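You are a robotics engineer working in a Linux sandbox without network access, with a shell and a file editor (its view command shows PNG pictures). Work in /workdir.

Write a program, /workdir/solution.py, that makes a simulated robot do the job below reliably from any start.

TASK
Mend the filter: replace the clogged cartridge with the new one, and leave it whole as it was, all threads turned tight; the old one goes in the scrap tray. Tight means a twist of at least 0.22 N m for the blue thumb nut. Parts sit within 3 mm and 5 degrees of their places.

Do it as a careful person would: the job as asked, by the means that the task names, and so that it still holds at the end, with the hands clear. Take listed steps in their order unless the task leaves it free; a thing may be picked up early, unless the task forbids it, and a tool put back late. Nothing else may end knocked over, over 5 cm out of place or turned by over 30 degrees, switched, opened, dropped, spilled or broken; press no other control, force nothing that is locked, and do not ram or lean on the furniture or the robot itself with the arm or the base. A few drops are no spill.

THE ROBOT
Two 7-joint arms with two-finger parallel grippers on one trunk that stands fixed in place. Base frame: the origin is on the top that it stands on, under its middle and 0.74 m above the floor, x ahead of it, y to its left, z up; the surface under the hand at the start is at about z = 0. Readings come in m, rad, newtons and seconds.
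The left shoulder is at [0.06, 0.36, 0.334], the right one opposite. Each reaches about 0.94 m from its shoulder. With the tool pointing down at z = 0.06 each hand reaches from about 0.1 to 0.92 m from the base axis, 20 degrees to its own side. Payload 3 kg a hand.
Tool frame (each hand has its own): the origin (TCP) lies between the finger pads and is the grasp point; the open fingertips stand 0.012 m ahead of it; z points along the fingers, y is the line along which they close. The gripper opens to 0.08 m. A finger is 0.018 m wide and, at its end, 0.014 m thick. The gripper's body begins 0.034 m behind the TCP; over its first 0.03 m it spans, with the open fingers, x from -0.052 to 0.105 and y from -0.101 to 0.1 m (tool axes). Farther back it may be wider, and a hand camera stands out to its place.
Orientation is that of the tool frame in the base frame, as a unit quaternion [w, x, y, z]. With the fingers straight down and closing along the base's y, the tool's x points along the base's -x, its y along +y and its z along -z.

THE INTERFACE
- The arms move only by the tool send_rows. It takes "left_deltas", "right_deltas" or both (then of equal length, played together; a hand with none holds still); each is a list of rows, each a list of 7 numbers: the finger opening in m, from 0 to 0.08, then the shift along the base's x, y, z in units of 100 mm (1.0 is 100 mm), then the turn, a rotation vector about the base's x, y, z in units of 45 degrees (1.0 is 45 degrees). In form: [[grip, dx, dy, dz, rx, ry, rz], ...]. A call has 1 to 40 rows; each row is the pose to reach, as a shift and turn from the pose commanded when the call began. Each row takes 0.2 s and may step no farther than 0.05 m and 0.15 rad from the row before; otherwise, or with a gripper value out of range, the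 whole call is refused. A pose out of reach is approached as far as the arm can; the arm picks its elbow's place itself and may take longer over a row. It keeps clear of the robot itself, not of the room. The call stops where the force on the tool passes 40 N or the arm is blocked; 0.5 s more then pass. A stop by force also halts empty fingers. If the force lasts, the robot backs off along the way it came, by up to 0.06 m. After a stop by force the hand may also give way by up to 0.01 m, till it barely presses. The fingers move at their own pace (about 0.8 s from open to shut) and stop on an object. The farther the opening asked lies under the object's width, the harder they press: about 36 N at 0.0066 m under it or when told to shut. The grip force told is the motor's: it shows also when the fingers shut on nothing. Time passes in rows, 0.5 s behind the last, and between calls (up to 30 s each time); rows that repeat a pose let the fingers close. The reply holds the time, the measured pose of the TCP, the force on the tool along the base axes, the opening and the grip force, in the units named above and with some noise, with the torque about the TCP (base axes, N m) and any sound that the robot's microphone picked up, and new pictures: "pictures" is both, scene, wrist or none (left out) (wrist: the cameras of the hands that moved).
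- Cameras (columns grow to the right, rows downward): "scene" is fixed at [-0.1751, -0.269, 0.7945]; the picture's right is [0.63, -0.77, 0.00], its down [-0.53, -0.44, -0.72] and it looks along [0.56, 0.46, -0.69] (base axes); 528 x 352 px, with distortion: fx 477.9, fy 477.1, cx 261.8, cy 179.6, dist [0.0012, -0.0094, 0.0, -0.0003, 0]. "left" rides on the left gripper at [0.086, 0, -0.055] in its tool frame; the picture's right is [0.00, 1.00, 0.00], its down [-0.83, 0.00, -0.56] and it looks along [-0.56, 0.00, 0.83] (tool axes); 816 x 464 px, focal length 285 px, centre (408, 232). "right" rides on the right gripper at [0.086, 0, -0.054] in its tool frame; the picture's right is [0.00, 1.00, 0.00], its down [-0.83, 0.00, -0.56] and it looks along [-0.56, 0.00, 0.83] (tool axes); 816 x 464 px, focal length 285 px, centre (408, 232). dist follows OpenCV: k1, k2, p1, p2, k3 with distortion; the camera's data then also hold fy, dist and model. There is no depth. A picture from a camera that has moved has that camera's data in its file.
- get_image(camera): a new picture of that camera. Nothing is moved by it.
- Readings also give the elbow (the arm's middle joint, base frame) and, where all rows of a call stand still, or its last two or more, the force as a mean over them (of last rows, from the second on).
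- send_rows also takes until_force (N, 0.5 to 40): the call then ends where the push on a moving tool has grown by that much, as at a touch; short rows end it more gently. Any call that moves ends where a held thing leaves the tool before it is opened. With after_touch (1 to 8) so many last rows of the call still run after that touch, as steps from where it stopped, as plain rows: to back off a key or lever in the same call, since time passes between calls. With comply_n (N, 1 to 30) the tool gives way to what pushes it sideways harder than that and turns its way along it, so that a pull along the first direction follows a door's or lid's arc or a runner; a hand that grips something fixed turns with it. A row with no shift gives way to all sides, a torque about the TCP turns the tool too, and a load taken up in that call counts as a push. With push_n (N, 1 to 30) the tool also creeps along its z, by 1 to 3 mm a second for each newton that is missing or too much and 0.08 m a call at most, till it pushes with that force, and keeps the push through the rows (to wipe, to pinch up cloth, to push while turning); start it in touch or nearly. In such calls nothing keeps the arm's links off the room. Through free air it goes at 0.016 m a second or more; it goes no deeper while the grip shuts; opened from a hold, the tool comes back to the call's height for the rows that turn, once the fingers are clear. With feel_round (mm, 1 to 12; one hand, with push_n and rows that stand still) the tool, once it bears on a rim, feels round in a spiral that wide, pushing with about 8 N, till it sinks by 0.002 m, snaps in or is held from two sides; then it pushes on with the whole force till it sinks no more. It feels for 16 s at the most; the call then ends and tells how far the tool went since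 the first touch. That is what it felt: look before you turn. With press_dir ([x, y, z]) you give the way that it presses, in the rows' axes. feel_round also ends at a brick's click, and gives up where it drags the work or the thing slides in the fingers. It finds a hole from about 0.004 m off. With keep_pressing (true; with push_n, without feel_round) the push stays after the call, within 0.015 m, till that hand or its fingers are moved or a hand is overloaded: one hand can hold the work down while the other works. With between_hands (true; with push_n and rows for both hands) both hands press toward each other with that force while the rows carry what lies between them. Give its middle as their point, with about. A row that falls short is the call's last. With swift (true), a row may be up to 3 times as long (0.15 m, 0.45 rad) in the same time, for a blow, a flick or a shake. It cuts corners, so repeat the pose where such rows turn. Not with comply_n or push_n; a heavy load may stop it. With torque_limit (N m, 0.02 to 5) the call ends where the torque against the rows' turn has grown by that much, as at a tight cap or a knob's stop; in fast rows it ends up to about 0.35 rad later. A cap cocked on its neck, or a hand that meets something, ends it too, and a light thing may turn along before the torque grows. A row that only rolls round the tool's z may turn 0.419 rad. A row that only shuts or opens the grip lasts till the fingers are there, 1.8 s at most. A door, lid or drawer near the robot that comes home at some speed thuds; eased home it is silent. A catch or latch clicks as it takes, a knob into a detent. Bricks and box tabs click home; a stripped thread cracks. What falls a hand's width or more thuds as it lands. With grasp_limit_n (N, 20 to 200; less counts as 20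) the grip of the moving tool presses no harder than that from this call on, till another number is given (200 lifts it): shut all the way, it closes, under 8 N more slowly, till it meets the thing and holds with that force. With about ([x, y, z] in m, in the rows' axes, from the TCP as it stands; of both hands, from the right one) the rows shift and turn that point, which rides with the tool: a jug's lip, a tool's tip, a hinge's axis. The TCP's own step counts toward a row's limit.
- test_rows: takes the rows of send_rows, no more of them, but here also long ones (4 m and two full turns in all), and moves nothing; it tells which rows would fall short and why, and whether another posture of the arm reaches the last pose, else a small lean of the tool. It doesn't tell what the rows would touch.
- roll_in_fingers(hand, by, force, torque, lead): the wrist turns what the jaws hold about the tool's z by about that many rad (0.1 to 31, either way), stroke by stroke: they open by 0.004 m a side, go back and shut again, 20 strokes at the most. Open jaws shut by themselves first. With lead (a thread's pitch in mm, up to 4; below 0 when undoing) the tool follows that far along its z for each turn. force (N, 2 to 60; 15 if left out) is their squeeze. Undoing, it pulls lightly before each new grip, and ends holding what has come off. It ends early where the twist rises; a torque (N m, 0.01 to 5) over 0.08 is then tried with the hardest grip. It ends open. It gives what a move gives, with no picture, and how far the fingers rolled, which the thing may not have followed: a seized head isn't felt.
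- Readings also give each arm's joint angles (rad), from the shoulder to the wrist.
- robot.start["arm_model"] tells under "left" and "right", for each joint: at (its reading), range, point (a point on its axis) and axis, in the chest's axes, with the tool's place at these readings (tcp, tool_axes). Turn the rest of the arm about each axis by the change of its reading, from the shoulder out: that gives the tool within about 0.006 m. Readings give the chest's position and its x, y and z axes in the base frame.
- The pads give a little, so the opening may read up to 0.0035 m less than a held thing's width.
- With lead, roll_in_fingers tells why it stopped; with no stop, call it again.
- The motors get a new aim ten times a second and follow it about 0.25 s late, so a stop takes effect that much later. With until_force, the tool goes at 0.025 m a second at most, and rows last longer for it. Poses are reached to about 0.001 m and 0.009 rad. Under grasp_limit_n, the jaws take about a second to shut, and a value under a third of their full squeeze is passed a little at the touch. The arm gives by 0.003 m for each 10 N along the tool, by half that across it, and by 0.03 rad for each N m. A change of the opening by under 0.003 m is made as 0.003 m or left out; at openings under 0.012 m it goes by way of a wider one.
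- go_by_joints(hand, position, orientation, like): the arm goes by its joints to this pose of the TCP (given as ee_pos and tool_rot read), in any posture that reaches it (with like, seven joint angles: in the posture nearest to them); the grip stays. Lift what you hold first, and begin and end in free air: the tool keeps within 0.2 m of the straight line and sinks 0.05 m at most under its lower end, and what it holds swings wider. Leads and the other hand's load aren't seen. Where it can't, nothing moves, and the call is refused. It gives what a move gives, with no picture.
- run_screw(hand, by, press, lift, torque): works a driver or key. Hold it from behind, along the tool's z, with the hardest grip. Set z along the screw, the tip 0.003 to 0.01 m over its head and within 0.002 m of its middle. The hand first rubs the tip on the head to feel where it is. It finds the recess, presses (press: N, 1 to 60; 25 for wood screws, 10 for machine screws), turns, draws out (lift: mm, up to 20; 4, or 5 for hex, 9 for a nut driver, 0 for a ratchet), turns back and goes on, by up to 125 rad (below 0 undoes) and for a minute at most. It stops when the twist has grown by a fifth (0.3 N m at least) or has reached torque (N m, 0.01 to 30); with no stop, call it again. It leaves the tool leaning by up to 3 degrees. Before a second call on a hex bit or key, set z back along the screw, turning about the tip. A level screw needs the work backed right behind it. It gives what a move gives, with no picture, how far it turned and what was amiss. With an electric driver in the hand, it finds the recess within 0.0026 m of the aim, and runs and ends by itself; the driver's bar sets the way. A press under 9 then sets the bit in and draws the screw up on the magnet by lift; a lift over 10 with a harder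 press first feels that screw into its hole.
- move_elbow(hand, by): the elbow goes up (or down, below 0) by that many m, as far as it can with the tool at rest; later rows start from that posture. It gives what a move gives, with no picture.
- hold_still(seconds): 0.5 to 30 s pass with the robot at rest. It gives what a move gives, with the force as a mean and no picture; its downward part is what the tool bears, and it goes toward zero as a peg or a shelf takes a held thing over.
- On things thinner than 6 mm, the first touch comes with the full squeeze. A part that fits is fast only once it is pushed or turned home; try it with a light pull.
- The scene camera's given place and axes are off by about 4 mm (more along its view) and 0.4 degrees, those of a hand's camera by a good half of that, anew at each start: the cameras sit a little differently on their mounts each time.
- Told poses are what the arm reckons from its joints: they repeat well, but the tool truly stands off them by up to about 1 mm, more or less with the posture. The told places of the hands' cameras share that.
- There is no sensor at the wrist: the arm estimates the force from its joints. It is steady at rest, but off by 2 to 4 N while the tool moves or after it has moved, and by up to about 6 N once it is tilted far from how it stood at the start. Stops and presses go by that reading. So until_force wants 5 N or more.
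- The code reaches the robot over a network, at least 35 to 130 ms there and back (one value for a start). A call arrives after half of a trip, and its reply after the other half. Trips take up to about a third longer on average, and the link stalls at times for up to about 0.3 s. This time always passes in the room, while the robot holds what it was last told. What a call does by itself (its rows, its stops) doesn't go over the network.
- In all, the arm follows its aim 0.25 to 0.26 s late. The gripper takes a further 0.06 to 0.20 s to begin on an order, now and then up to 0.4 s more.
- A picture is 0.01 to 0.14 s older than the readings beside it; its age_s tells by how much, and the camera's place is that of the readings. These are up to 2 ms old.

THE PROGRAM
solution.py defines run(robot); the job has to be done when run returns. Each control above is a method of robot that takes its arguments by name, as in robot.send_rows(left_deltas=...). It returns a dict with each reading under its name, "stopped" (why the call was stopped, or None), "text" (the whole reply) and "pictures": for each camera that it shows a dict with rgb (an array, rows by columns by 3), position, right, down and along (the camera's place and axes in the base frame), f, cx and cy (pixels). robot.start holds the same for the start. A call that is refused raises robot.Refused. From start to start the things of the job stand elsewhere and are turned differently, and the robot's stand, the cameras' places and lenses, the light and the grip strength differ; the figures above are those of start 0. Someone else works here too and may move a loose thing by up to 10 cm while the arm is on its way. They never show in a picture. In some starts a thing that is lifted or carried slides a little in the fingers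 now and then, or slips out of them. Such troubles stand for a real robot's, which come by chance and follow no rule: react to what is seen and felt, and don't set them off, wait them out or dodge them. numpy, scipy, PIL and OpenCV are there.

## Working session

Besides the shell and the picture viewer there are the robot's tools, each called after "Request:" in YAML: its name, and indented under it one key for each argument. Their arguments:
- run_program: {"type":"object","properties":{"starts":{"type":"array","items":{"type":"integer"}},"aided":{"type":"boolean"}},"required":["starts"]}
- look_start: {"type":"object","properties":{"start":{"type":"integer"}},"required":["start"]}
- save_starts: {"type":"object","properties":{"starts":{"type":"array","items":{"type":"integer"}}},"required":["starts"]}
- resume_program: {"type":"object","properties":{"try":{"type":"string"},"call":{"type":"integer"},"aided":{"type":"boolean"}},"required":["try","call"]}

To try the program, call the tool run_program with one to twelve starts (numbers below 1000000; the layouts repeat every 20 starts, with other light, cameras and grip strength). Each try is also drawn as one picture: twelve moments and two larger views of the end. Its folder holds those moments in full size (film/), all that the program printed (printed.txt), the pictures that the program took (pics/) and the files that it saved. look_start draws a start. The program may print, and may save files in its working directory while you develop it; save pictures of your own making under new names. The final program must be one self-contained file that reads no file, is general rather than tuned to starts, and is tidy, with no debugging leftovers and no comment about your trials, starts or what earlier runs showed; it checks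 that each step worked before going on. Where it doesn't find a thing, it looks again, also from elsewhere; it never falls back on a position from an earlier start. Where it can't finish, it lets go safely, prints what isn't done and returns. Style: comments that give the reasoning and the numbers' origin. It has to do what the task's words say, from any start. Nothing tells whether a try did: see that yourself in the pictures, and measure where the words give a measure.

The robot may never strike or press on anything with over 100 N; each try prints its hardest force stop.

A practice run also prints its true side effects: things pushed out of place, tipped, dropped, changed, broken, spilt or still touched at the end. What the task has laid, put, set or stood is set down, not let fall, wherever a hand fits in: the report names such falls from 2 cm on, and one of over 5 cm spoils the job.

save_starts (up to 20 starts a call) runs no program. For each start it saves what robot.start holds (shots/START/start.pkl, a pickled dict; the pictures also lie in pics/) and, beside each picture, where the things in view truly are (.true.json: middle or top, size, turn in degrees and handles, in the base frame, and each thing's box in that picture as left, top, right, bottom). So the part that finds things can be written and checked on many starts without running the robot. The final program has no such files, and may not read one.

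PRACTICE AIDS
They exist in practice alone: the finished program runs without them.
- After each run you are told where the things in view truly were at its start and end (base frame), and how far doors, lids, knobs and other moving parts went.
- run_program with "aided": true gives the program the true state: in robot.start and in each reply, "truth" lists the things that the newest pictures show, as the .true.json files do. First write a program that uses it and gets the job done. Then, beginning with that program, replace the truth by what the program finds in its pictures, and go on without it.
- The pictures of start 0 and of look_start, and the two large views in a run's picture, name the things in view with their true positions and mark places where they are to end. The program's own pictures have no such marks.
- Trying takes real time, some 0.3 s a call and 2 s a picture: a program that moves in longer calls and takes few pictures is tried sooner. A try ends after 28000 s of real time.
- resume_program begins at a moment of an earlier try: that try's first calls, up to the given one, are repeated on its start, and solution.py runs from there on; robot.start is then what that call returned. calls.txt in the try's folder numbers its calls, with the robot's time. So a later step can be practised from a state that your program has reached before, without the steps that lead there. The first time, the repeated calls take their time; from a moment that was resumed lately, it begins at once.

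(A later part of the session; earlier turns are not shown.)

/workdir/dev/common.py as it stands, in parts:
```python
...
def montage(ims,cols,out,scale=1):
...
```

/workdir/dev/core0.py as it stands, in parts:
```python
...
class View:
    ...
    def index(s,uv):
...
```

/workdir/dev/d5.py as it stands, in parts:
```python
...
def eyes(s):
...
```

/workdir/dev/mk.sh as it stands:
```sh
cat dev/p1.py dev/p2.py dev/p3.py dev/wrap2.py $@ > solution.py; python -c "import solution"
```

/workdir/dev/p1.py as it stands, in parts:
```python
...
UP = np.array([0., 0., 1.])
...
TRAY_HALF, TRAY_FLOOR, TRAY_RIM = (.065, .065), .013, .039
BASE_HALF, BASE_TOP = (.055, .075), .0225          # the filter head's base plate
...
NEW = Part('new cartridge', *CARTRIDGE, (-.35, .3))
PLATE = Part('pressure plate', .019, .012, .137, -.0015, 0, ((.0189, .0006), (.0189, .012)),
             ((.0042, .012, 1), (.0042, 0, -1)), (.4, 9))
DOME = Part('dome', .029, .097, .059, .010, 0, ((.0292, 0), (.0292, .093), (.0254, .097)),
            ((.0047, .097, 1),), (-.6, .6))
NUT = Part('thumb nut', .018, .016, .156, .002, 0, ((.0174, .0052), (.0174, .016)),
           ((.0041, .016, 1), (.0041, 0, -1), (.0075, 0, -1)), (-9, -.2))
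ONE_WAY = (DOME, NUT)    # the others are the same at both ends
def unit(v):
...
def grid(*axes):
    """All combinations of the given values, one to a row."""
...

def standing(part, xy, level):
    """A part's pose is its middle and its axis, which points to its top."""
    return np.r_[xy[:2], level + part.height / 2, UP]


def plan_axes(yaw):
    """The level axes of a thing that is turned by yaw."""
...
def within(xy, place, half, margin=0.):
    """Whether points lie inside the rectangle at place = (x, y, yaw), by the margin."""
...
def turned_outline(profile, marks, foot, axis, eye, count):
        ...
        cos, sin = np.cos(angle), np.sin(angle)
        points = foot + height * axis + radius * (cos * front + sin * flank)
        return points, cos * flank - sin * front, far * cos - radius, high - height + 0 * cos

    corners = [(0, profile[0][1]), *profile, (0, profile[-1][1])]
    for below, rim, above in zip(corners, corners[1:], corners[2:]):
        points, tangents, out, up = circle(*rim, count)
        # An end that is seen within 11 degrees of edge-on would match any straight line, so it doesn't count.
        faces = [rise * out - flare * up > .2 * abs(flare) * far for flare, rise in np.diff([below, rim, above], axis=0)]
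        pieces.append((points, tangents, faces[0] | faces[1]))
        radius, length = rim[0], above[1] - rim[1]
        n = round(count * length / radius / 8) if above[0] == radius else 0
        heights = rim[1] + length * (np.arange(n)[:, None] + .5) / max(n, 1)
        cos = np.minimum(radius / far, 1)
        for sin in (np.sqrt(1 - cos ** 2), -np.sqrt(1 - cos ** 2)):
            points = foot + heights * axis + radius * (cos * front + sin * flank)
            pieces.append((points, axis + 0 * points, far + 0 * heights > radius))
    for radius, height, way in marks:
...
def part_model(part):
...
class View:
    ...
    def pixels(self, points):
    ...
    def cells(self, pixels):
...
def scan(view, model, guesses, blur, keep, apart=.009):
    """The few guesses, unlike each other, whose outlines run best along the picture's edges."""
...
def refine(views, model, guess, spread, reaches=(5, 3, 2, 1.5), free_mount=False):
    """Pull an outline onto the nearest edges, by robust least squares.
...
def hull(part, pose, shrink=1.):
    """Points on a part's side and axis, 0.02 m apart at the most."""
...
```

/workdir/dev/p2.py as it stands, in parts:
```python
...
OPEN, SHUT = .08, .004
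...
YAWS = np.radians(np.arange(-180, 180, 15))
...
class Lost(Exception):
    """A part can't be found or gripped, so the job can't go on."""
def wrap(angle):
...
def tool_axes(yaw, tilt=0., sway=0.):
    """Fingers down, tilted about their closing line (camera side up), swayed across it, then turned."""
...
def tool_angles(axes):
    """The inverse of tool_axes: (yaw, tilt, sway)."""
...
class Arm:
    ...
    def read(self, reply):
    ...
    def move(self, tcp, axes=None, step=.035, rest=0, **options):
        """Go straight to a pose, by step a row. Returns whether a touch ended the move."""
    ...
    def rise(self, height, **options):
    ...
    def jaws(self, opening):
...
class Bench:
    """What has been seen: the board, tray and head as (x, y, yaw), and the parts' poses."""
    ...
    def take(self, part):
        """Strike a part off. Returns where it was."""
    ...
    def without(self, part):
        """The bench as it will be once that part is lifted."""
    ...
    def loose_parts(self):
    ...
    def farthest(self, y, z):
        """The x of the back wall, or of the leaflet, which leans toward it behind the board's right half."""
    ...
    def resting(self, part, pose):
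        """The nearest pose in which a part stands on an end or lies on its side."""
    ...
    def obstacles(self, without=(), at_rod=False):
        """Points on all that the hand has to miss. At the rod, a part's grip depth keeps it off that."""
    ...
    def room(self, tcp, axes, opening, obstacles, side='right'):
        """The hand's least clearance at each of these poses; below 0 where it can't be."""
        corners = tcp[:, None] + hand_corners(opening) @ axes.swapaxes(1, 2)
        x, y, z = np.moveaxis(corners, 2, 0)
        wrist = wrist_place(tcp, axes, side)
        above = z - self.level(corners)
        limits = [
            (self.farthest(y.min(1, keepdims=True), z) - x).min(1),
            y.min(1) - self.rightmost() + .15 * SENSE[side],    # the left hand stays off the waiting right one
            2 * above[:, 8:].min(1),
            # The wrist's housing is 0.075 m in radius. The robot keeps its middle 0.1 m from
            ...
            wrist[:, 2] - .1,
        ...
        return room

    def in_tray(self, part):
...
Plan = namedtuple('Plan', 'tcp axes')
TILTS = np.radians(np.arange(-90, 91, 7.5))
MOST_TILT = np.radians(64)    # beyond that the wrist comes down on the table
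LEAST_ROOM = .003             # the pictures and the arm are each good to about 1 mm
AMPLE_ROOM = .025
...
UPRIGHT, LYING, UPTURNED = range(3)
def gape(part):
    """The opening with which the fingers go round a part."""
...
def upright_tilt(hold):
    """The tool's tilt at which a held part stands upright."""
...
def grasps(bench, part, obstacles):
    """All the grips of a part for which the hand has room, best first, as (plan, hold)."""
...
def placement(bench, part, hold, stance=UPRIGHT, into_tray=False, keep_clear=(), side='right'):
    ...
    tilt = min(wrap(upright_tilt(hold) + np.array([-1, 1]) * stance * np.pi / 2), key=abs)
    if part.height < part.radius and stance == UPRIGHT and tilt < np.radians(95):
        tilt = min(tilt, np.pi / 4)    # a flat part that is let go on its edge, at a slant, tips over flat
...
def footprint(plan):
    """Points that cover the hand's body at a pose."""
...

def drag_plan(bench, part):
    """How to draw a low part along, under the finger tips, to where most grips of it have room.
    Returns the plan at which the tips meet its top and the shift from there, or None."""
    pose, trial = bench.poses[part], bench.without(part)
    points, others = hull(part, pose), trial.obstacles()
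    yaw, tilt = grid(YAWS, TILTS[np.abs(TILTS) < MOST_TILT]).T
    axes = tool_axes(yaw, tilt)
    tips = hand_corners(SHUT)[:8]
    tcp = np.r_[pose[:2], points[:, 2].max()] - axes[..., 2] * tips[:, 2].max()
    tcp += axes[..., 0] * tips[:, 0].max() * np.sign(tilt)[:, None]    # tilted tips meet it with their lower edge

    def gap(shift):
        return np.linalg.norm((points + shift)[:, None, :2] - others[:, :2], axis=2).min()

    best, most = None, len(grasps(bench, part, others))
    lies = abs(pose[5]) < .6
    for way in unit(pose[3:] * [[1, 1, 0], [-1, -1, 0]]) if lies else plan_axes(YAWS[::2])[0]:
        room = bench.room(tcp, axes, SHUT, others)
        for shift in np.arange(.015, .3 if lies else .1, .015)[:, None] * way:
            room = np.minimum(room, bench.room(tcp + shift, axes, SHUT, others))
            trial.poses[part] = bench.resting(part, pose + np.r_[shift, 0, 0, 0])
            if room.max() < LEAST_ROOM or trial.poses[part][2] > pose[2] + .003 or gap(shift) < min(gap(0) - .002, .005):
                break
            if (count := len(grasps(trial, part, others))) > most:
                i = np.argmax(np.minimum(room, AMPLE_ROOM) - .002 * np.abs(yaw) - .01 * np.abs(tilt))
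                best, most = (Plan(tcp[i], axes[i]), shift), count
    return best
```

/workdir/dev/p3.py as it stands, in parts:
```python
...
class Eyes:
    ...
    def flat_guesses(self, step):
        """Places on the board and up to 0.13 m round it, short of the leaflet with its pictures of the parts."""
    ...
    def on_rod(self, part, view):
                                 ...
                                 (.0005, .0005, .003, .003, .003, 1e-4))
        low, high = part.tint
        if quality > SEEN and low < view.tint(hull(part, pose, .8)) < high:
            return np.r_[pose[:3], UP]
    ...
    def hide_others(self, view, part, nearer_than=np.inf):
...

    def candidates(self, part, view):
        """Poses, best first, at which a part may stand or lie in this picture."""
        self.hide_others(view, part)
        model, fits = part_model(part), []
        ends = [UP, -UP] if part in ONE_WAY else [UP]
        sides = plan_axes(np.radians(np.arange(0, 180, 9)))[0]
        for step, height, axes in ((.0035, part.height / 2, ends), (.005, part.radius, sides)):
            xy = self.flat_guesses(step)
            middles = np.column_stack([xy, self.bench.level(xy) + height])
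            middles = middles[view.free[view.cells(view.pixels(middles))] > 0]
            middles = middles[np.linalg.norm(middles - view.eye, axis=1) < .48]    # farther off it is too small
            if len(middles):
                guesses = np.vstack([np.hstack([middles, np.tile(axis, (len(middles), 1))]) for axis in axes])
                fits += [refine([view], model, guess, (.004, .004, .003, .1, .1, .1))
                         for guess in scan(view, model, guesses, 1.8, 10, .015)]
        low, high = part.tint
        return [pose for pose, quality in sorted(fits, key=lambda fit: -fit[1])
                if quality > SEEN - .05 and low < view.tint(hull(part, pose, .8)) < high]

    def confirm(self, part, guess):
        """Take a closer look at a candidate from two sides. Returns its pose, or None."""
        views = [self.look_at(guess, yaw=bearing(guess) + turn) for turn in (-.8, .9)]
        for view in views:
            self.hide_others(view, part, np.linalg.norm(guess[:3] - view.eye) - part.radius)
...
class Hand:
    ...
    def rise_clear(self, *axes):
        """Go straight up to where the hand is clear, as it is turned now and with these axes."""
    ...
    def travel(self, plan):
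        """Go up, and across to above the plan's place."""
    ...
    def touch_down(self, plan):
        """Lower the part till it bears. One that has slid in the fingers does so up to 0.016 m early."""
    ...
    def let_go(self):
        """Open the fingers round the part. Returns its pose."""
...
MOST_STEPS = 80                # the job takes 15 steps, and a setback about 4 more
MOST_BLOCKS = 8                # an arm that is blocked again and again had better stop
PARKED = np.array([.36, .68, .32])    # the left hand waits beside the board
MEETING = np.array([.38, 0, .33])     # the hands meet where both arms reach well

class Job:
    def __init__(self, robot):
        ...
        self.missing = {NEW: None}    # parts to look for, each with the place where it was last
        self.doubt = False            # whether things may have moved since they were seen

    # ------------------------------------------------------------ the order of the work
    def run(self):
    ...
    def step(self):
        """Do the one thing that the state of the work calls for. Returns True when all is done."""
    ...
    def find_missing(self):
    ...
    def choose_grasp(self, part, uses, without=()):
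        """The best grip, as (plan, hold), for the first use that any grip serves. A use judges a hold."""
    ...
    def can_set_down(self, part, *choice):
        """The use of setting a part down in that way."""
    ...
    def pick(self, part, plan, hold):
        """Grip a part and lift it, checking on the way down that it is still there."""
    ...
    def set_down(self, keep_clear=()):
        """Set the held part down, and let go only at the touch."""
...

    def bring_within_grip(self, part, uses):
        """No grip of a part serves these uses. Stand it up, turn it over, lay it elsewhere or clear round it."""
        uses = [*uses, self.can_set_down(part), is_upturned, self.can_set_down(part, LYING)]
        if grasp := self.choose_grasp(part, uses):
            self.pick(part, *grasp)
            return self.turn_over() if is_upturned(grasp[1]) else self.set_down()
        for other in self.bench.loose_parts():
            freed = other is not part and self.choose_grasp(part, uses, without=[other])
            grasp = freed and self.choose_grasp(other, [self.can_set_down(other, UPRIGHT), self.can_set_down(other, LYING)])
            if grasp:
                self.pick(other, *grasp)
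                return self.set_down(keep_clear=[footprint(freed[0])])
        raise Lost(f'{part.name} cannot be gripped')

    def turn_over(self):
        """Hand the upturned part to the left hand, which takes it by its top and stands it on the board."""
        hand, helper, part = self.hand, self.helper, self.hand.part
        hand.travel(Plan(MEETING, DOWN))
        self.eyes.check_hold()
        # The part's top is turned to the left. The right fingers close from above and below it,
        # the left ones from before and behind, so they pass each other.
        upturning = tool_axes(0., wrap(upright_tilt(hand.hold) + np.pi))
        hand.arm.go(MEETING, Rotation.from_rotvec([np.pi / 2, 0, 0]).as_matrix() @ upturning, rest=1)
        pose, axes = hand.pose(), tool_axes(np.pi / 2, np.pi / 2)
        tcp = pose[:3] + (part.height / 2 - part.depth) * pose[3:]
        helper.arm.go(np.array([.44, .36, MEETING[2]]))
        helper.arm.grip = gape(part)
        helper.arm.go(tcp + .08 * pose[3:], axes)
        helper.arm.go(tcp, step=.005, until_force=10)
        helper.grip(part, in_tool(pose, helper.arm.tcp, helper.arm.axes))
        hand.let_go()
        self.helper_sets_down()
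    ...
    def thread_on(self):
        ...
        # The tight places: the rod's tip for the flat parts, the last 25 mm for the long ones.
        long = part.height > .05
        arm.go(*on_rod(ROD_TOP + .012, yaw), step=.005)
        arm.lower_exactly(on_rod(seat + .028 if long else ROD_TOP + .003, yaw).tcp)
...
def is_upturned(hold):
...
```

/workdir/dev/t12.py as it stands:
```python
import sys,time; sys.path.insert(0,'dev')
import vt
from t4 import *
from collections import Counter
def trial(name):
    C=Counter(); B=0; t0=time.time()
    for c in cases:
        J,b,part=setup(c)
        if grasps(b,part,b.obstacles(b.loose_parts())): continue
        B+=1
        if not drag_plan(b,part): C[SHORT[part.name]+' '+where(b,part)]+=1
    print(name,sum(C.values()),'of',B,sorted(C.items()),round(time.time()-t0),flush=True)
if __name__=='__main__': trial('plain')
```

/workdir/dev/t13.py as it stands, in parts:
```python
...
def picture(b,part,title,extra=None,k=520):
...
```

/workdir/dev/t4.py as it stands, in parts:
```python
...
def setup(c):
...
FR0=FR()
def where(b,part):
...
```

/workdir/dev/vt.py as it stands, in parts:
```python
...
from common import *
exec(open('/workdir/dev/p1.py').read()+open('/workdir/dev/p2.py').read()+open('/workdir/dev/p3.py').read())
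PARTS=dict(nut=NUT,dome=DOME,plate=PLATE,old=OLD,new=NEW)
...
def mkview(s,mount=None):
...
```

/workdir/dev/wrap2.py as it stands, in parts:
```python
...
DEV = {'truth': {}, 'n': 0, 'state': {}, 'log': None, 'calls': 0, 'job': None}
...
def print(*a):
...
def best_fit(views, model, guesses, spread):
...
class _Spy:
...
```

View /workdir/dev/a.png

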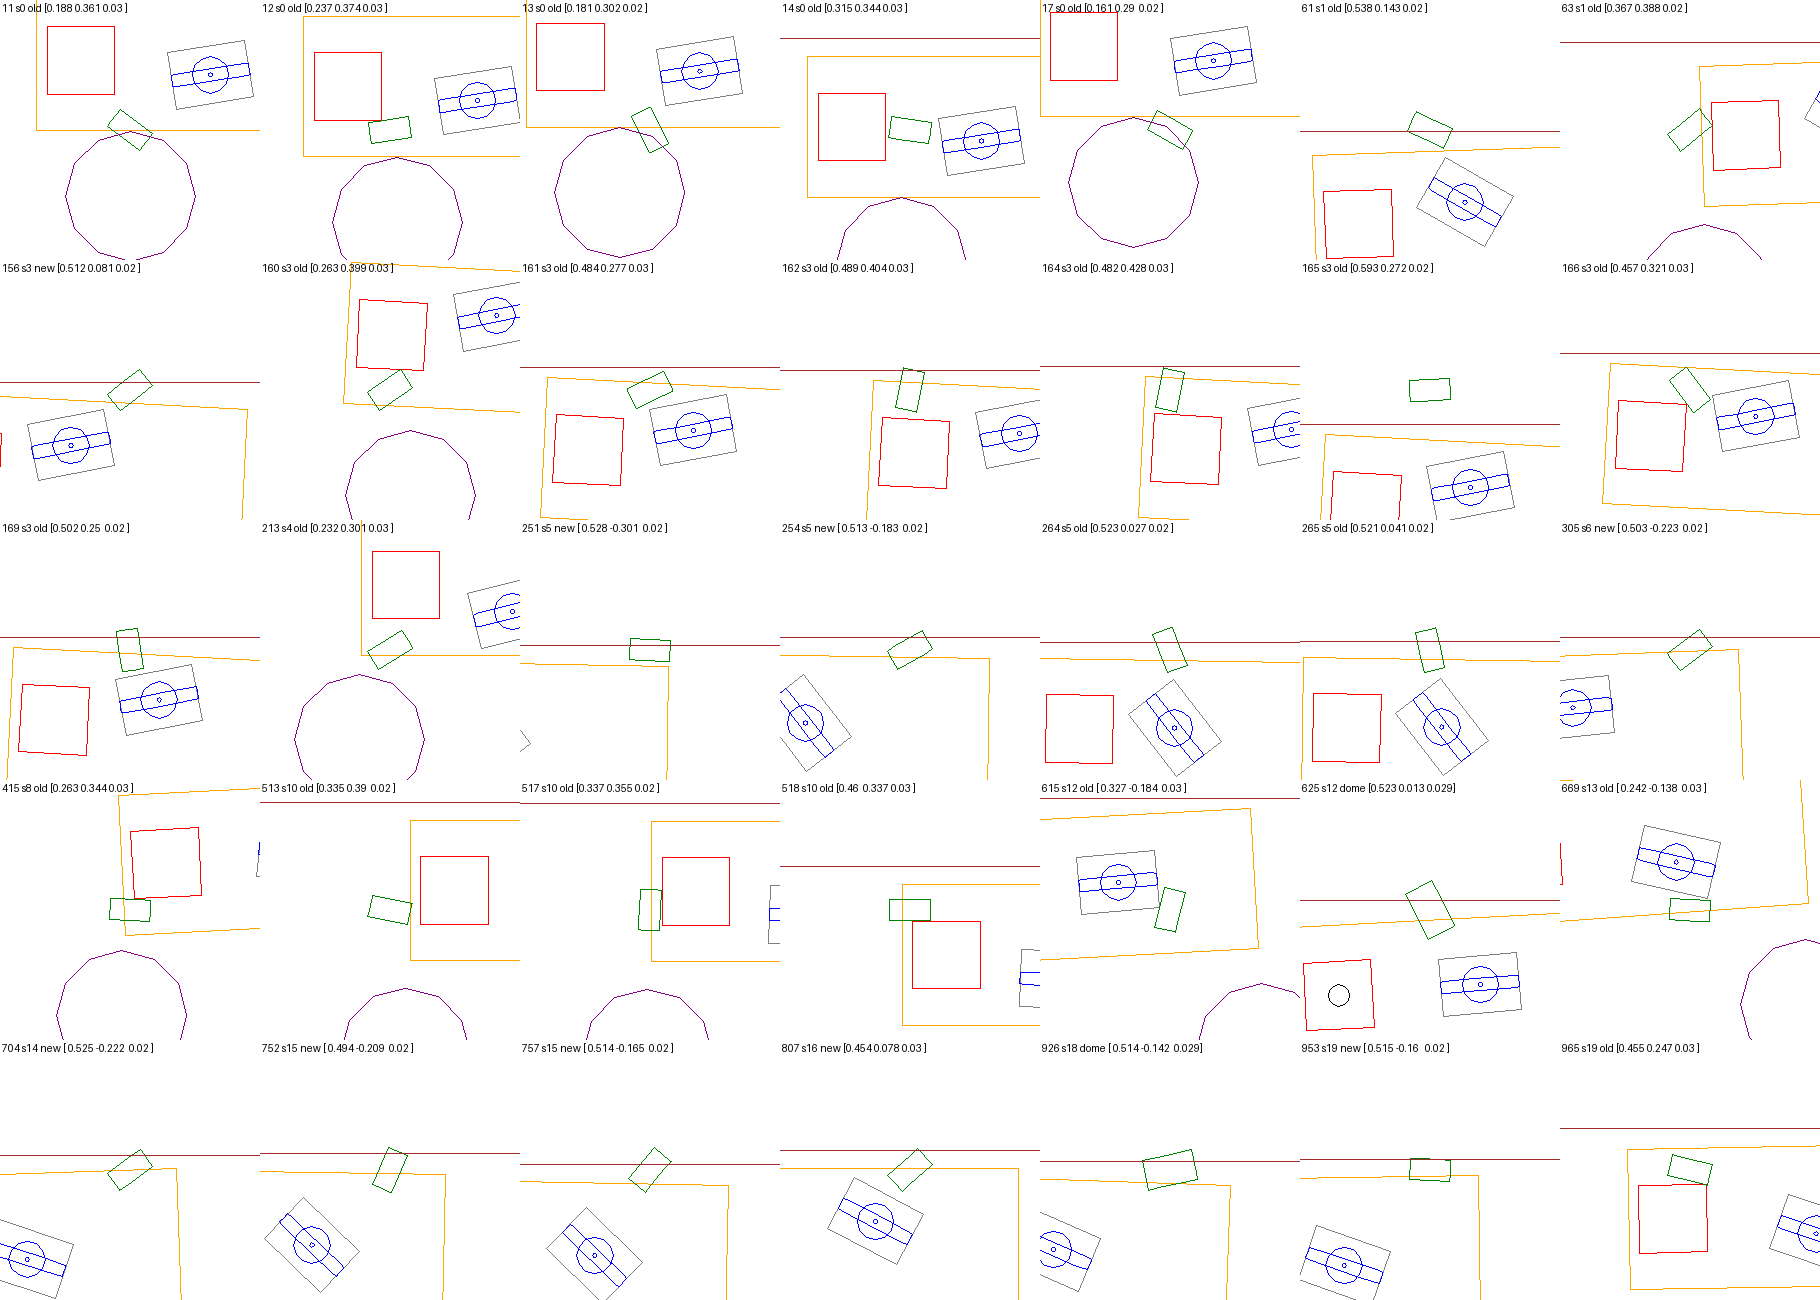

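View /workdir/dev/b.png

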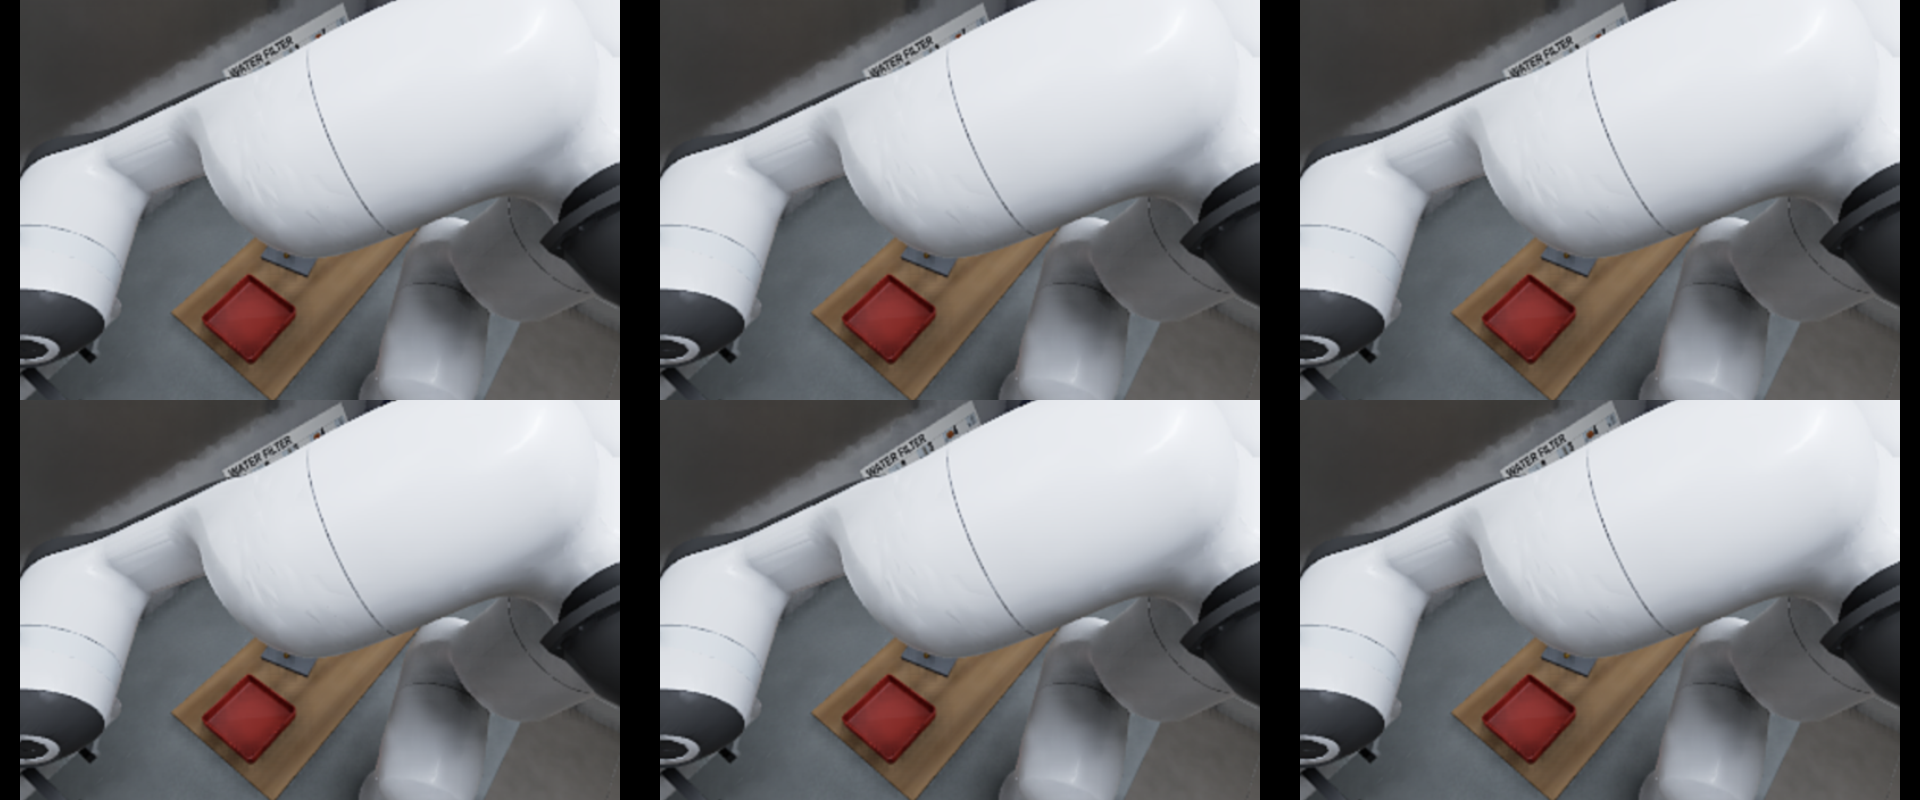

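```bash
cd /workdir; python - <<'E'
p=open('dev/p2.py').read()
a=p.index('def drag_plan(')
p=p[:a]+'''def drag_plan(bench, part):
    """How to draw a low part along, under the finger tips, to where most grips of it have room.
    Returns the plan at which the tips meet its top and the shift from there, or None."""
    pose, trial, lies = bench.poses[part], bench.without(part), abs(bench.poses[part][5]) < .6
    if not lies and part.height > part.radius:    # it would tip over
        return None
    points, others = hull(part, pose), trial.obstacles()
    yaw, tilt = grid(YAWS, TILTS[np.abs(TILTS) < MOST_TILT]).T
    axes = tool_axes(yaw, tilt)
    edge = np.column_stack([-.009 * np.sign(tilt), 0 * tilt, .012 + 0 * tilt])    # the tips' lower edge
    tcp = pose[:3] + (part.radius if lies else part.height / 2) * UP - np.sum(axes * edge[:, None], 2)
    level = bench.level(hull(part, pose, .8)).max()

    def gap(shift):
        return np.linalg.norm((points + shift)[:, None, :2] - others[:, :2], axis=2).min()

    best, most = None, len(grasps(bench, part, others))
    # A part that lies would roll out from under the tips in any way but lengthwise.
    for way in unit(pose[3:] * [[1, 1, 0], [-1, -1, 0]]) if lies else plan_axes(YAWS[::2])[0]:
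        room = bench.room(tcp, axes, SHUT, others)
        for shift in np.arange(.015, .3 if lies else .1, .015)[:, None] * way:
            room = np.minimum(room, bench.room(tcp + shift, axes, SHUT, others))
            if room.max() < LEAST_ROOM or bench.level(pose[:3] + shift) > level or gap(shift) < min(gap(0) - .002, .005):
                break
            trial.poses[part] = bench.resting(part, pose + np.r_[shift, 0, 0, 0])
            if (count := len(grasps(trial, part, others))) > most:
                i = np.argmax(np.minimum(room, AMPLE_ROOM) - .002 * np.abs(yaw) - .01 * np.abs(tilt))
                best, most = (Plan(tcp[i], axes[i]), shift), count
    return best
'''
open('dev/p2.py','w').write(p)
p=open('dev/p3.py').read()
p=p.replace('''    def turn_over(self):
''','''    def drag(self, part, plan, shift):
        """Draw a part into the open under the finger tips, which hold on it better than the board does."""
        hand, arm = self.hand, self.arm
        hand.travel(plan)
        arm.jaws(SHUT)
        if arm.move(plan.tcp - .008 * UP, step=.005, until_force=6):
            arm.move(arm.aim + shift, step=.004, push_n=6, press_dir=[0, 0, -1])
        self.missing[part] = self.bench.take(part) + np.r_[shift, 0, 0, 0]
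        hand.rise_clear()

    def turn_over(self):
''')
open('dev/p3.py','w').write(p)
E
cat > dev/x_drag.py <<'E'


def run(robot):
    spy = _Spy(robot); job = Job(spy); arm = job.arm; b = job.bench; hand = job.hand
    job.step(); job.step()
    def tr(p):
        t = DEV['truth'][{NEW: 'new', NUT: 'nut', DOME: 'dome', PLATE: 'plate'}[p]]; return t['centre'], t['tilt'], t['yaw']
    def test(part, shift, tilt, dyaw):
        pose = b.poses[part]; lies = abs(pose[5]) < .6
        way = unit(pose[3:] * [1, 1, 0]) if lies else np.array([0, 1., 0])
        way = way * np.sign(way @ np.array([.2, 1, 0]))
        yaw = wrap(2 * (np.arctan2(way[1], way[0]) + dyaw)) / 2
        axes = tool_axes(yaw, tilt); edge = np.array([-.009 * np.sign(tilt), 0, .012])
        plan = Plan(pose[:3] + (part.radius if lies else part.height / 2) * UP - axes @ edge, axes)
        if b.room(np.array([plan.tcp, plan.tcp + shift * way]), np.array([axes, axes]), SHUT, b.obstacles([part])).min() < .003: return _b.print('no room')
        before = tr(part); job.drag(part, plan, shift * way); job.find_missing()
        _b.print(DEV['calls'], part.name, 'want', (shift * way).round(3), 'tilt', tilt, 'dyaw', dyaw, 'got', (np.array(tr(part)[0]) - before[0]).round(3), before, tr(part))
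    def lay(part, xy, yaw):
        g = job.choose_grasp(part, [lambda h: abs(np.degrees(upright_tilt(h)) - 45) < 3]); job.pick(part, *g)
        axes = tool_axes(yaw, upright_tilt(hand.hold) - np.pi / 2)
        tcp = np.r_[xy, b.level(np.array(xy)) + part.radius] - axes @ hand.hold[:3]
        _b.print('room', b.room(tcp[None], axes[None], gape(part), b.obstacles()))
        hand.travel(Plan(tcp, axes)); hand.touch_down(Plan(tcp, axes)); job.missing[part] = hand.let_go(); job.find_missing()
    try:
        lay(NEW, (.40, -.17), np.pi / 2)
        for shift, tilt, dyaw in ((.05, 0, 0), (-.05, 0, np.pi / 2), (.05, .5, np.pi / 2), (-.05, .5, 0), (-.09, 0, 0), (.06, 0, 0)):
            test(NEW, shift, tilt, dyaw)
        job.step()
        for shift, tilt, dyaw in ((-.04, 0, 0), (.04, .4, np.pi / 2)):
            test(NUT, shift, tilt, dyaw)
    except Exception: _b.print(_tb.format_exc()[-600:])
    arm.rise(.3)
E
python dev/t13.py; sh dev/mk.sh dev/x_drag.py
```

```text
29
```

Request:
run_program:
  starts: [1,4]
  aided: true

```text
start 1: the program ran to its end; ended at 84 s after 43 calls; force stops 1, the hardest at 48 N; side effects: none; picture: runs/030_start1/film.png
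truly, at the start (base frame, m): filter head middle [0.399, 0.076, 0.092], turned -120.0 degrees; new cartridge middle [0.354, -0.197, 0.048], turned -169.0 degrees; pressure plate middle [0.399, 0.076, 0.143], turned -120.0 degrees; filter dome middle [0.399, 0.076, 0.108], turned -120.0 degrees; blue thumb nut middle [0.399, 0.076, 0.164], turned -120.0 degrees; clogged cartridge middle [0.399, 0.076, 0.098], turned -120.0 degrees; scrap tray top [0.357, 0.28, 0.013], turned 92.0 degrees; scrap tray middle [0.357, 0.28, 0.024], turned -88.0 degrees; filter leaflet middle [0.64, -0.159, 0.133], turned -88.0 degrees; filter board middle [0.366, 0.055, 0.005], turned -88.0 degrees
truly, at the end (base frame, m): filter head middle [0.399, 0.076, 0.092], turned -120.0 degrees; new cartridge middle [0.399, -0.168, 0.029], turned 0.0 degrees; pressure plate middle [0.399, 0.076, 0.143], turned -120.0 degrees; filter dome middle [0.399, 0.076, 0.108], turned -120.0 degrees; blue thumb nut middle [0.399, 0.076, 0.164], turned -120.0 degrees; clogged cartridge middle [0.399, 0.076, 0.098], turned -120.0 degrees; scrap tray top [0.357, 0.28, 0.013], turned 92.0 degrees; folded orange t-shirt middle [0.351, 0.74, 0.031], turned -89.0 degrees; folded orange t-shirt middle [0.361, 0.744, 0.01], turned -91.0 degrees; filter leaflet middle [0.64, -0.159, 0.133], turned -88.0 degrees; filter board middle [0.366, 0.055, 0.005], turned -88.0 degrees; orange t-shirt middle [0.104, 0.784, 0.036], its own corners (two of the hem, then the upper outer ends) [[0.025, 0.78, 0.005], [0.097, 0.788, 0.005], [0.153, 0.686, 0.005], [0.049, 0.861, 0.005]], the middle of its top edge [0.188, 0.761, 0.009], 20% lying open; black peg middle [0.607, 0.69, 0.008], turned -82.0 degrees; teal peg middle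 [0.607, 0.755, 0.008], turned -96.0 degrees; white wash basket middle [0.101, 0.775, 0.04], turned -90.0 degrees; peg tin middle [0.606, 0.85, 0.028], turned 90.0 degrees
room [-1.]
missing()
                                                                                        ~~~~~~~~~~~^^
  File "solution.py", line 1058, in let_go
    self.arm.jaws(gape(part))
    ~~~~~~~~~~~~~^^^^^^^^^^^^
  File "solution.py", line 512, in jaws
    self.send(np.zeros((1, 3)), np.zeros((1, 3)))
    ~~~~~~~~~^^^^^^^^^^^^^^^^^^^^^^^^^^^^^^^^^^^^
  File "solution.py", line 452, in send
    raise Blocked(stop)
<run_path>.Blocked: stopped in row 1 (right hand): the force on the tool passed its limit at 48 N (the readings are from after the stop); the commanded pose is now the measured one

start 4: the program ran to its end; ended at 305 s after 149 calls; force stops 0; side effects: none; picture: runs/030_start4/film.png
truly, at the start (base frame, m): filter head middle [0.306, 0.066, 0.092], turned -76.0 degrees; new cartridge middle [0.355, -0.173, 0.048], turned 36.0 degrees; pressure plate middle [0.306, 0.066, 0.143], turned -76.0 degrees; filter dome middle [0.306, 0.066, 0.108], turned -76.0 degrees; blue thumb nut middle [0.306, 0.066, 0.164], turned -76.0 degrees; clogged cartridge middle [0.306, 0.066, 0.098], turned -76.0 degrees; scrap tray top [0.357, 0.271, 0.013], turned 90.0 degrees; filter board middle [0.356, 0.046, 0.005], turned -90.0 degrees; filter leaflet middle [0.63, -0.227, 0.133], turned -87.0 degrees; scrap tray middle [0.357, 0.271, 0.024], turned -90.0 degrees; black peg middle [0.607, 0.69, 0.008], turned -82.0 degrees
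truly, at the end (base frame, m): filter head middle [0.306, 0.066, 0.092], turned -76.0 degrees; new cartridge middle [0.39, -0.219, 0.03], turned -179.0 degrees; pressure plate middle [0.306, 0.066, 0.143], turned -76.0 degrees; filter dome middle [0.306, 0.066, 0.108], turned -76.0 degrees; blue thumb nut middle [0.261, -0.085, 0.017], turned -68.0 degrees; clogged cartridge middle [0.306, 0.066, 0.098], turned -76.0 degrees; scrap tray top [0.356, 0.271, 0.013], turned 90.0 degrees; folded orange t-shirt middle [0.351, 0.74, 0.031], turned -89.0 degrees; folded orange t-shirt middle [0.361, 0.744, 0.01], turned -91.0 degrees; filter board middle [0.356, 0.046, 0.005], turned -90.0 degrees; black peg middle [0.607, 0.69, 0.008], turned -82.0 degrees; white wash basket middle [0.101, 0.775, 0.04], turned -90.0 degrees; teal peg middle [0.607, 0.755, 0.008], turned -96.0 degrees; peg tin middle [0.606, 0.85, 0.028], turned 90.0 degrees; filter leaflet middle [0.63, -0.227, 0.133], turned -87.0 degrees
room [-1.]
no room
62 new cartridge want [ 0.001 -0.05  -0.   ] tilt 0 dyaw 1.5707963267948966 got [ 0.001 -0.049  0.   ] ([0.388, -0.17, 0.029], 90, -179.0) ([0.389, -0.219, 0.029], 90, -179.0)
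75 new cartridge want [-0.001  0.05   0.   ] tilt 0.5 dyaw 1.5707963267948966 got [-0.001  0.049  0.   ] ([0.389, -0.219, 0.029], 90, -179.0) ([0.388, -0.17, 0.029], 90, -179.0)
91 new cartridge want [ 0.001 -0.05  -0.   ] tilt 0.5 dyaw 0 got [ 0.002 -0.049  0.   ] ([0.388, -0.17, 0.029], 90, -179.0) ([0.39, -0.219, 0.029], 90, -179.0)
no room
no room
no room
no room
```

```bash
cd /workdir; cat > dev/t15.py <<'E'
import sys,time; sys.path.insert(0,'dev')
import vt
from t4 import *
from collections import Counter
left=[]
for c in cases:
    J,b,part=setup(c)
    if grasps(b,part,b.obstacles(b.loose_parts())): continue
    for p in b.loose_parts():
        if p is not part and not b.in_tray(p): b.take(p)
    if not drag_plan(b,part): left.append(c)
room=Bench.room
Bench.room=lambda s,t,a,o,ob,side='left':room(s,t,a,o,ob,'left')
for c in left:
    J,b,part=setup(c); g=len(grasps(b,part,b.obstacles(b.loose_parts())))
    print(c['s'],SHORT[part.name],where(b,part),c['pose'].round(2),g,bool(g or drag_plan(b,part)))
E
python dev/t15.py
```

```text
0 old far [0.19 0.36 0.03 0.61 0.79 0.  ] 0 False
0 old tray [ 0.24  0.37  0.03  0.16 -0.99  0.  ] 0 True
0 old other [0.18 0.3  0.02 0.89 0.45 0.  ] 0 False
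0 old tray [ 0.32  0.34  0.03 -0.15 -0.99  0.  ] 0 False
0 old other [0.16 0.29 0.02 0.48 0.88 0.  ] 0 False
1 old back [ 0.54  0.14  0.02 -0.42 -0.91  0.  ] 0 True
1 old tray [ 0.37  0.39  0.02 -0.63  0.78  0.  ] 2 True
3 new back [ 0.51  0.08  0.02  0.61 -0.79  0.  ] 0 False
3 old tray [ 0.26  0.4   0.03  0.57 -0.82  0.  ] 0 True
3 old head [ 0.48  0.28  0.03 -0.42  0.91  0.  ] 4 True
3 old tray [ 0.49  0.4   0.03  0.98 -0.21  0.  ] 24 True
3 old tray [ 0.48  0.43  0.03  0.98 -0.22  0.  ] 20 True
3 old back [ 0.59  0.27  0.02  0.05 -1.    0.  ] 9 True
3 old tray [0.46 0.32 0.03 0.79 0.61 0.  ] 15 True
3 old head [0.5  0.25 0.02 0.99 0.15 0.  ] 0 False
4 old far [ 0.23  0.3   0.03  0.52 -0.85  0.  ] 0 False
5 new back [ 0.53 -0.3   0.02 -0.06 -1.    0.  ] 0 False
5 old back [ 0.52  0.03  0.02 -0.93 -0.36  0.  ] 0 False
5 old back [ 0.52  0.04  0.02 -0.98 -0.22  0.  ] 0 False
8 old tray [ 0.26  0.34  0.03 -0.03 -1.    0.  ] 0 False
10 old tray [ 0.34  0.39  0.02 -0.21 -0.98  0.  ] 9 True
10 old tray [ 0.34  0.35  0.02 -1.    0.04  0.  ] 0 False
10 old tray [0.46 0.34 0.03 0.   1.   0.  ] 27 True
12 old head [ 0.33 -0.18  0.03  0.97 -0.24  0.  ] 0 False
13 old head [ 0.24 -0.14  0.03 -0.04 -1.    0.  ] 0 False
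16 new head [ 0.45  0.08  0.03  0.68 -0.74  0.  ] 0 False
19 new back [ 0.52 -0.16  0.02 -0.05 -1.    0.  ] 0 False
19 old tray [0.45 0.25 0.03 0.25 0.97 0.  ] 0 True
19 old tray [0.46 0.33 0.03 0.35 0.94 0.  ] 29 True
```

```bash
cd /workdir; python - <<'E'
p=open('dev/p3.py').read()
a=p.index('    def candidates(self, part, view):'); b=p.index('        low, high = part.tint\n        return [pose for pose')
p=p[:a]+'''    def candidates(self, part, view):
        """Poses, best first, at which a part may stand, lie or lean in this picture."""
        self.hide_others(view, part)
        bench, model, fits = self.bench, part_model(part), []
        round_about = plan_axes(np.radians(np.arange(0, 360, 9)))[0]
        # Each family of guesses: its places, the middle's height over the level there, and its axes.
        families = [(self.flat_guesses(.0035), part.height / 2, [UP, -UP] if part in ONE_WAY else [UP]),
                    (xy := self.flat_guesses(.005), part.radius, round_about[:20])]
        if is_long(part):    # it may also lie across the tray's corner, or lean on the tray or the head
            on_tray, on_head = within(xy, bench.tray, TRAY_HALF, -.03), within(xy, bench.head, BASE_HALF, -.03)
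            families.append((xy[on_tray], TRAY_RIM - TRAY_FLOOR + part.radius, round_about[:20]))
            for cos, sin, _ in plan_axes(np.radians([18, 40]))[0]:
                families.append((xy[on_tray | on_head], cos * part.radius + sin * part.height / 2,
                                 cos * round_about + sin * UP))
        for xy, height, axes in families:
            middles = np.column_stack([xy, bench.level(xy) + height])
            middles = middles[view.free[view.cells(view.pixels(middles))] > 0]
            middles = middles[np.linalg.norm(middles - view.eye, axis=1) < .48]    # farther off it is too small
            if len(middles):
                guesses = np.vstack([np.hstack([middles, np.tile(axis, (len(middles), 1))]) for axis in axes])
                fits += [refine([view], model, guess, (.004, .004, .003, .1, .1, .1))
                         for guess in scan(view, model, guesses, 1.8, 10, .015)]
'''+p[b:]
a=p.index('    def bring_within_grip('); b=p.index('    def turn_over(self):')
p=p[:a]+'''    def bring_within_grip(self, part, uses):
        """No grip of a part serves these uses. Stand it up, turn it over, move it or clear round it."""
        bench, uses = self.bench, [*uses, self.can_set_down(part), is_upturned, self.can_set_down(part, LYING)]
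        if grasp := self.choose_grasp(part, uses):
            self.pick(part, *grasp)
            return self.turn_over() if is_upturned(grasp[1]) else self.set_down()
        if self.drags < MOST_DRAGS and (way := drag_plan(bench, part)):
            return self.drag(part, *way)
        for other in (other for other in bench.loose_parts() if other is not part):
            freed = self.choose_grasp(part, uses, without=[other]) or drag_plan(bench.without(other), part)
            aside = [self.can_set_down(other, stance) for stance in (UPRIGHT, LYING)]
            if freed and (grasp := self.choose_grasp(other, aside)):
                self.pick(other, *grasp)
                return self.set_down(keep_clear=[footprint(freed[0])])
        raise Lost(f'{part.name} cannot be gripped')

    def drag(self, part, plan, shift):
        """Draw a part into the open under the finger tips, which hold on it better than the board does."""
        hand, arm, strokes = self.hand, self.arm, int(np.linalg.norm(shift) / .03) + 1
        self.drags += 1
        self.missing[part] = self.bench.take(part) + np.r_[shift, 0, 0, 0]
        hand.travel(plan)
        arm.jaws(SHUT)
        if arm.move(plan.tcp - .008 * UP, step=.005, until_force=6):
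            for _ in range(strokes):
                arm.move(arm.aim + shift / strokes, step=.004, push_n=6, press_dir=[0, 0, -1])
                if arm.tcp[2] < plan.tcp[2] - .015:    # deeper than the board's edge: the tips have run off it
                    break
        hand.rise_clear()

'''+p[b:]
p=p.replace('''        long = part.height > .05
''','''        long = is_long(part)
''')
p=p.replace('''        self.doubt = False            # whether things may have moved since they were seen
''','''        self.doubt = False            # whether things may have moved since they were seen
        self.drags = 0
''')
p=p.replace('''MOST_BLOCKS = 8                # an arm that is blocked again and again had better stop
''','''MOST_BLOCKS = 8                # an arm that is blocked again and again had better stop
MOST_DRAGS = 6                 # and so had one whose part stays wedged
''')
open('dev/p3.py','w').write(p)
p=open('dev/p1.py').read()
p=p.replace('''def standing(part, xy, level):
''','''def is_long(part):
    return part.height > 2 * part.radius


def standing(part, xy, level):
''')
p=p.replace('''        faces = [rise * out - flare * up > .2 * abs(flare) * far for flare, rise in np.diff([below, rim, above], axis=0)]
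''','''        slopes = np.diff([below, rim, above], axis=0)
        faces = [rise * out - flare * up > .2 * abs(flare) * far for flare, rise in slopes]
''')
open('dev/p1.py','w').write(p)
p=open('dev/p2.py').read()
p=p.replace("if part.height < part.radius and stance == UPRIGHT","if not is_long(part) and stance == UPRIGHT")
p=p.replace("if not lies and part.height > part.radius:    # it would tip over","if lies != is_long(part):    # it would tip over")
p=p.replace('''            if room.max() < LEAST_ROOM or bench.level(pose[:3] + shift) > level or gap(shift) < min(gap(0) - .002, .005):
                break
''','''            jams = bench.level(pose[:3] + shift) > level or gap(shift) < min(gap(0) - .002, .005)
            if jams or room.max() < LEAST_ROOM:
                break
''')
open('dev/p2.py','w').write(p)
E
awk 'length>120{print FILENAME": "FNR}' dev/p?.py; python dev/t12.py; for r in runs/021_*; do echo == $r; grep -h "DROP\|Not done\|cannot\|mended" $r/printed.txt | cut -c1-150; done
```

```text
plain 34 of 114 [('dome back', 1), ('new back', 4), ('new head', 1), ('old back', 4), ('old far', 2), ('old head', 4), ('old other', 2), ('old tray', 16)] 70
== runs/021_start60
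#136 DROP clogged cartridge from [0.28, 0.22, 0.27] -> [0.37, 0.349, 0.029] tilt 90
#159 The clogged cartridge cannot be gripped.
#161 Not done: fitting the new cartridge, fitting the pressure plate, fitting the dome, fitting the thumb nut, scrapping the clogged cartridge
== runs/021_start61
#73 DROP thumb nut from [0.27, 0.08, 0.2] -> [0.274, 0.075, 0.017] tilt 0
#102 DROP dome from [0.41, -0.09, 0.28] -> [0.409, -0.087, 0.058] tilt 0
#221 DROP dome from [0.4, 0.08, 0.28] -> [0.512, -0.059, 0.037] tilt 88
#405 The filter is mended, and the clogged cartridge is in the tray.
== runs/021_start62
#73 DROP thumb nut from [0.45, -0.12, 0.09] -> [0.446, -0.115, 0.017] tilt 0
#125 DROP pressure plate from [0.27, 0.08, 0.12] -> [0.267, 0.075, 0.015] tilt 0
#182 DROP new cartridge from [0.34, -0.08, 0.2] -> [0.333, -0.076, 0.098] tilt 0
#325 The filter is mended, and the clogged cartridge is in the tray.
== runs/021_start63
#73 DROP thumb nut from [0.3, 0.17, 0.2] -> [0.309, 0.17, 0.017] tilt 0
#143 DROP clogged cartridge from [0.34, 0.19, 0.27] -> [0.015, 0.704, 0.021] tilt 90
#166 The clogged cartridge cannot be gripped.
#168 Not done: fitting the new cartridge, fitting the pressure plate, fitting the dome, fitting the thumb nut, scrapping the clogged cartridge
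== runs/021_start65
#73 DROP thumb nut from [0.34, -0.13, 0.2] -> [0.351, -0.113, 0.017] tilt 0
#125 DROP dome from [0.43, -0.14, 0.17] -> [0.432, -0.145, 0.058] tilt 0
#157 DROP pressure plate from [0.27, -0.1, 0.2] -> [0.27, -0.115, 0.015] tilt 0
#374 The filter is mended, and the clogged cartridge is in the tray.
== runs/021_start67
#94 DROP dome from [0.43, 0.06, 0.28] -> [0.568, 0.045, 0.054] tilt 142
#280 DROP clogged cartridge from [0.43, -0.1, 0.23] -> [0.467, -0.214, 0.03] tilt 90
#482 DROP clogged cartridge from [0.35, 0.0, 0.27] -> [0.524, 0.065, 0.021] tilt 90
#647 The clogged cartridge cannot be gripped.
#649 Not done: fitting the new cartridge, fitting the pressure plate, fitting the dome, fitting the thumb nut, scrapping the clogged cartridge
== runs/021_start69
#96 DROP dome from [0.45, 0.16, 0.2] -> [0.45, 0.16, 0.058] tilt 0
#147 DROP clogged cartridge from [0.34, 0.18, 0.27] -> [0.323, 0.197, 0.03] tilt 90
#186 The clogged cartridge cannot be gripped.
#188 Not done: fitting the new cartridge, fitting the pressure plate, fitting the dome, fitting the thumb nut, scrapping the clogged cartridge
== runs/021_start70
#95 DROP dome from [0.29, -0.09, 0.27] -> [0.292, -0.099, 0.058] tilt 0
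#192 DROP pressure plate from [0.33, 0.05, 0.2] -> [0.543, 0.075, 0.006] tilt 0
#211 The pressure plate cannot be gripped.
#213 Not done: fitting the pressure plate, fitting the dome, fitting the thumb nut
== runs/021_start73
#71 DROP thumb nut from [0.38, -0.31, 0.2] -> [0.385, -0.315, 0.017] tilt 0
#143 DROP clogged cartridge from [0.35, 0.17, 0.16] -> [0.399, 0.109, 0.058] tilt 100
#323 The clogged cartridge cannot be found.
#325 Not done: fitting the new cartridge, fitting the pressure plate, fitting the dome, fitting the thumb nut, scrapping the clogged cartridge
== runs/021_start76
#96 DROP dome from [0.24, 0.05, 0.2] -> [0.237, 0.049, 0.058] tilt 0
#126 DROP pressure plate from [0.36, -0.1, 0.2] -> [0.357, -0.076, 0.015] tilt 0
#189 DROP clogged cartridge from [0.31, 0.21, 0.27] -> [0.24, 0.171, 0.029] tilt 90
#476 The filter is mended, and the clogged cartridge is in the tray.
== runs/021_start78
#72 DROP thumb nut from [0.31, 0.02, 0.2] -> [0.283, -0.011, 0.017] tilt 180
#164 DROP new cartridge from [0.36, 0.08, 0.22] -> [0.36, 0.082, 0.098] tilt 0
#277 DROP thumb nut from [0.36, 0.08, 0.2] -> [0.361, 0.082, 0.171] tilt 0
#342 The filter is mended, and the clogged cartridge is in the tray.
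== runs/021_start79
#96 DROP dome from [0.4, 0.14, 0.21] -> [0.311, 0.119, 0.038] tilt 90
#125 DROP pressure plate from [0.31, -0.09, 0.2] -> [0.414, -0.171, 0.027] tilt 90
#209 DROP pressure plate from [0.41, -0.16, 0.21] -> [0.414, -0.162, 0.027] tilt 90
#404 The filter is mended, and the clogged cartridge is in the tray.
```

```bash
cd /workdir; python - <<'E'
p=open('dev/p2.py').read()
p=p.replace("(self.farthest(y.min(1, keepdims=True), z) - x).min(1),","(self.farthest(y.reshape(-1, 4, 8).min(2).repeat(8, 1), z) - x).min(1),    # box by box")
open('dev/p2.py','w').write(p)
E
cat > dev/t16.py <<'E'
import sys; sys.path.insert(0,'dev')
from t4 import *
from t13 import picture
def state(run):
    fs=sorted(glob.glob(f'runs/{run}/shot_*.pkl')); s=pickle.load(open(fs[-1],'rb')); j=s['job']
    J=Job(FR0); b=J.bench; b.board,b.tray,b.head=j['board'],j['tray'],j['head']; b.stack=[BYNAME[n] for n in j['stack']]; b.poses={BYNAME[n]:v for n,v in j['poses'].items()}; J.eyes.mount=j['mount']
    views=[mkview(pickle.load(open(f,'rb'))) for f in fs[-2:]]
    return J,b,s,views
if __name__=='__main__':
  ims=[]
  for run in sys.argv[1:]:
    J,b,s,views=state(run)
    for n in s['job']['missing']:
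        part=BYNAME[n]; t=s['truth'][SHORT[n]]
        guesses=[np.r_[t['centre'],a] for a in ([UP] if t['tilt']<20 else np.sin(np.radians(t['tilt']))*plan_axes(np.radians(np.arange(0,360,10)))[0]+np.cos(np.radians(t['tilt']))*UP)]
        pose,q=best_fit(views,part_model(part),guesses,(.001,.001,.001,.1,.1,.1)); b.poses[part]=pose=np.r_[pose[:3],unit(pose[3:])]
        d=drag_plan(b,part)
        print(run,s['call'],s['r']['t'],[SHORT[p.name] for p in b.stack],n,pose.round(3),round(q,2),len(grasps(b,part,b.obstacles([part]))),d and (np.degrees(tool_angles(d[0].axes)).round(),d[1].round(3)),[bool(drag_plan(b.without(o),part)) for o in b.loose_parts() if o is not part])
        ims.append(picture(b,part,run))
  montage(ims,6,'dev/a.png')
E
python dev/t16.py 021_start60 021_start67 021_start69 021_start70 021_start73 023_start107; grep -c . runs/022_start107/calls.txt; tail -5 runs/022_start107/calls.txt | cut -c1-200
```

```text
021_start70 211 360.1 ['new'] pressure plate [ 0.543  0.074  0.006 -0.017 -0.016  1.   ] 0.86 0 None [False, False, False]
021_start73 323 613.7 [] clogged cartridge [ 0.398  0.109  0.057  0.278 -0.951 -0.135] 0.35 7 (array([75., 15.,  0.]), array([-0.038,  0.13 , -0.   ])) [True, True, False, True]
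194
190 331.9 s get_image
191 332.9 s send_rows
192 333.0 s get_image
193 333.9 s send_rows
194 335.5 s send_rows
```

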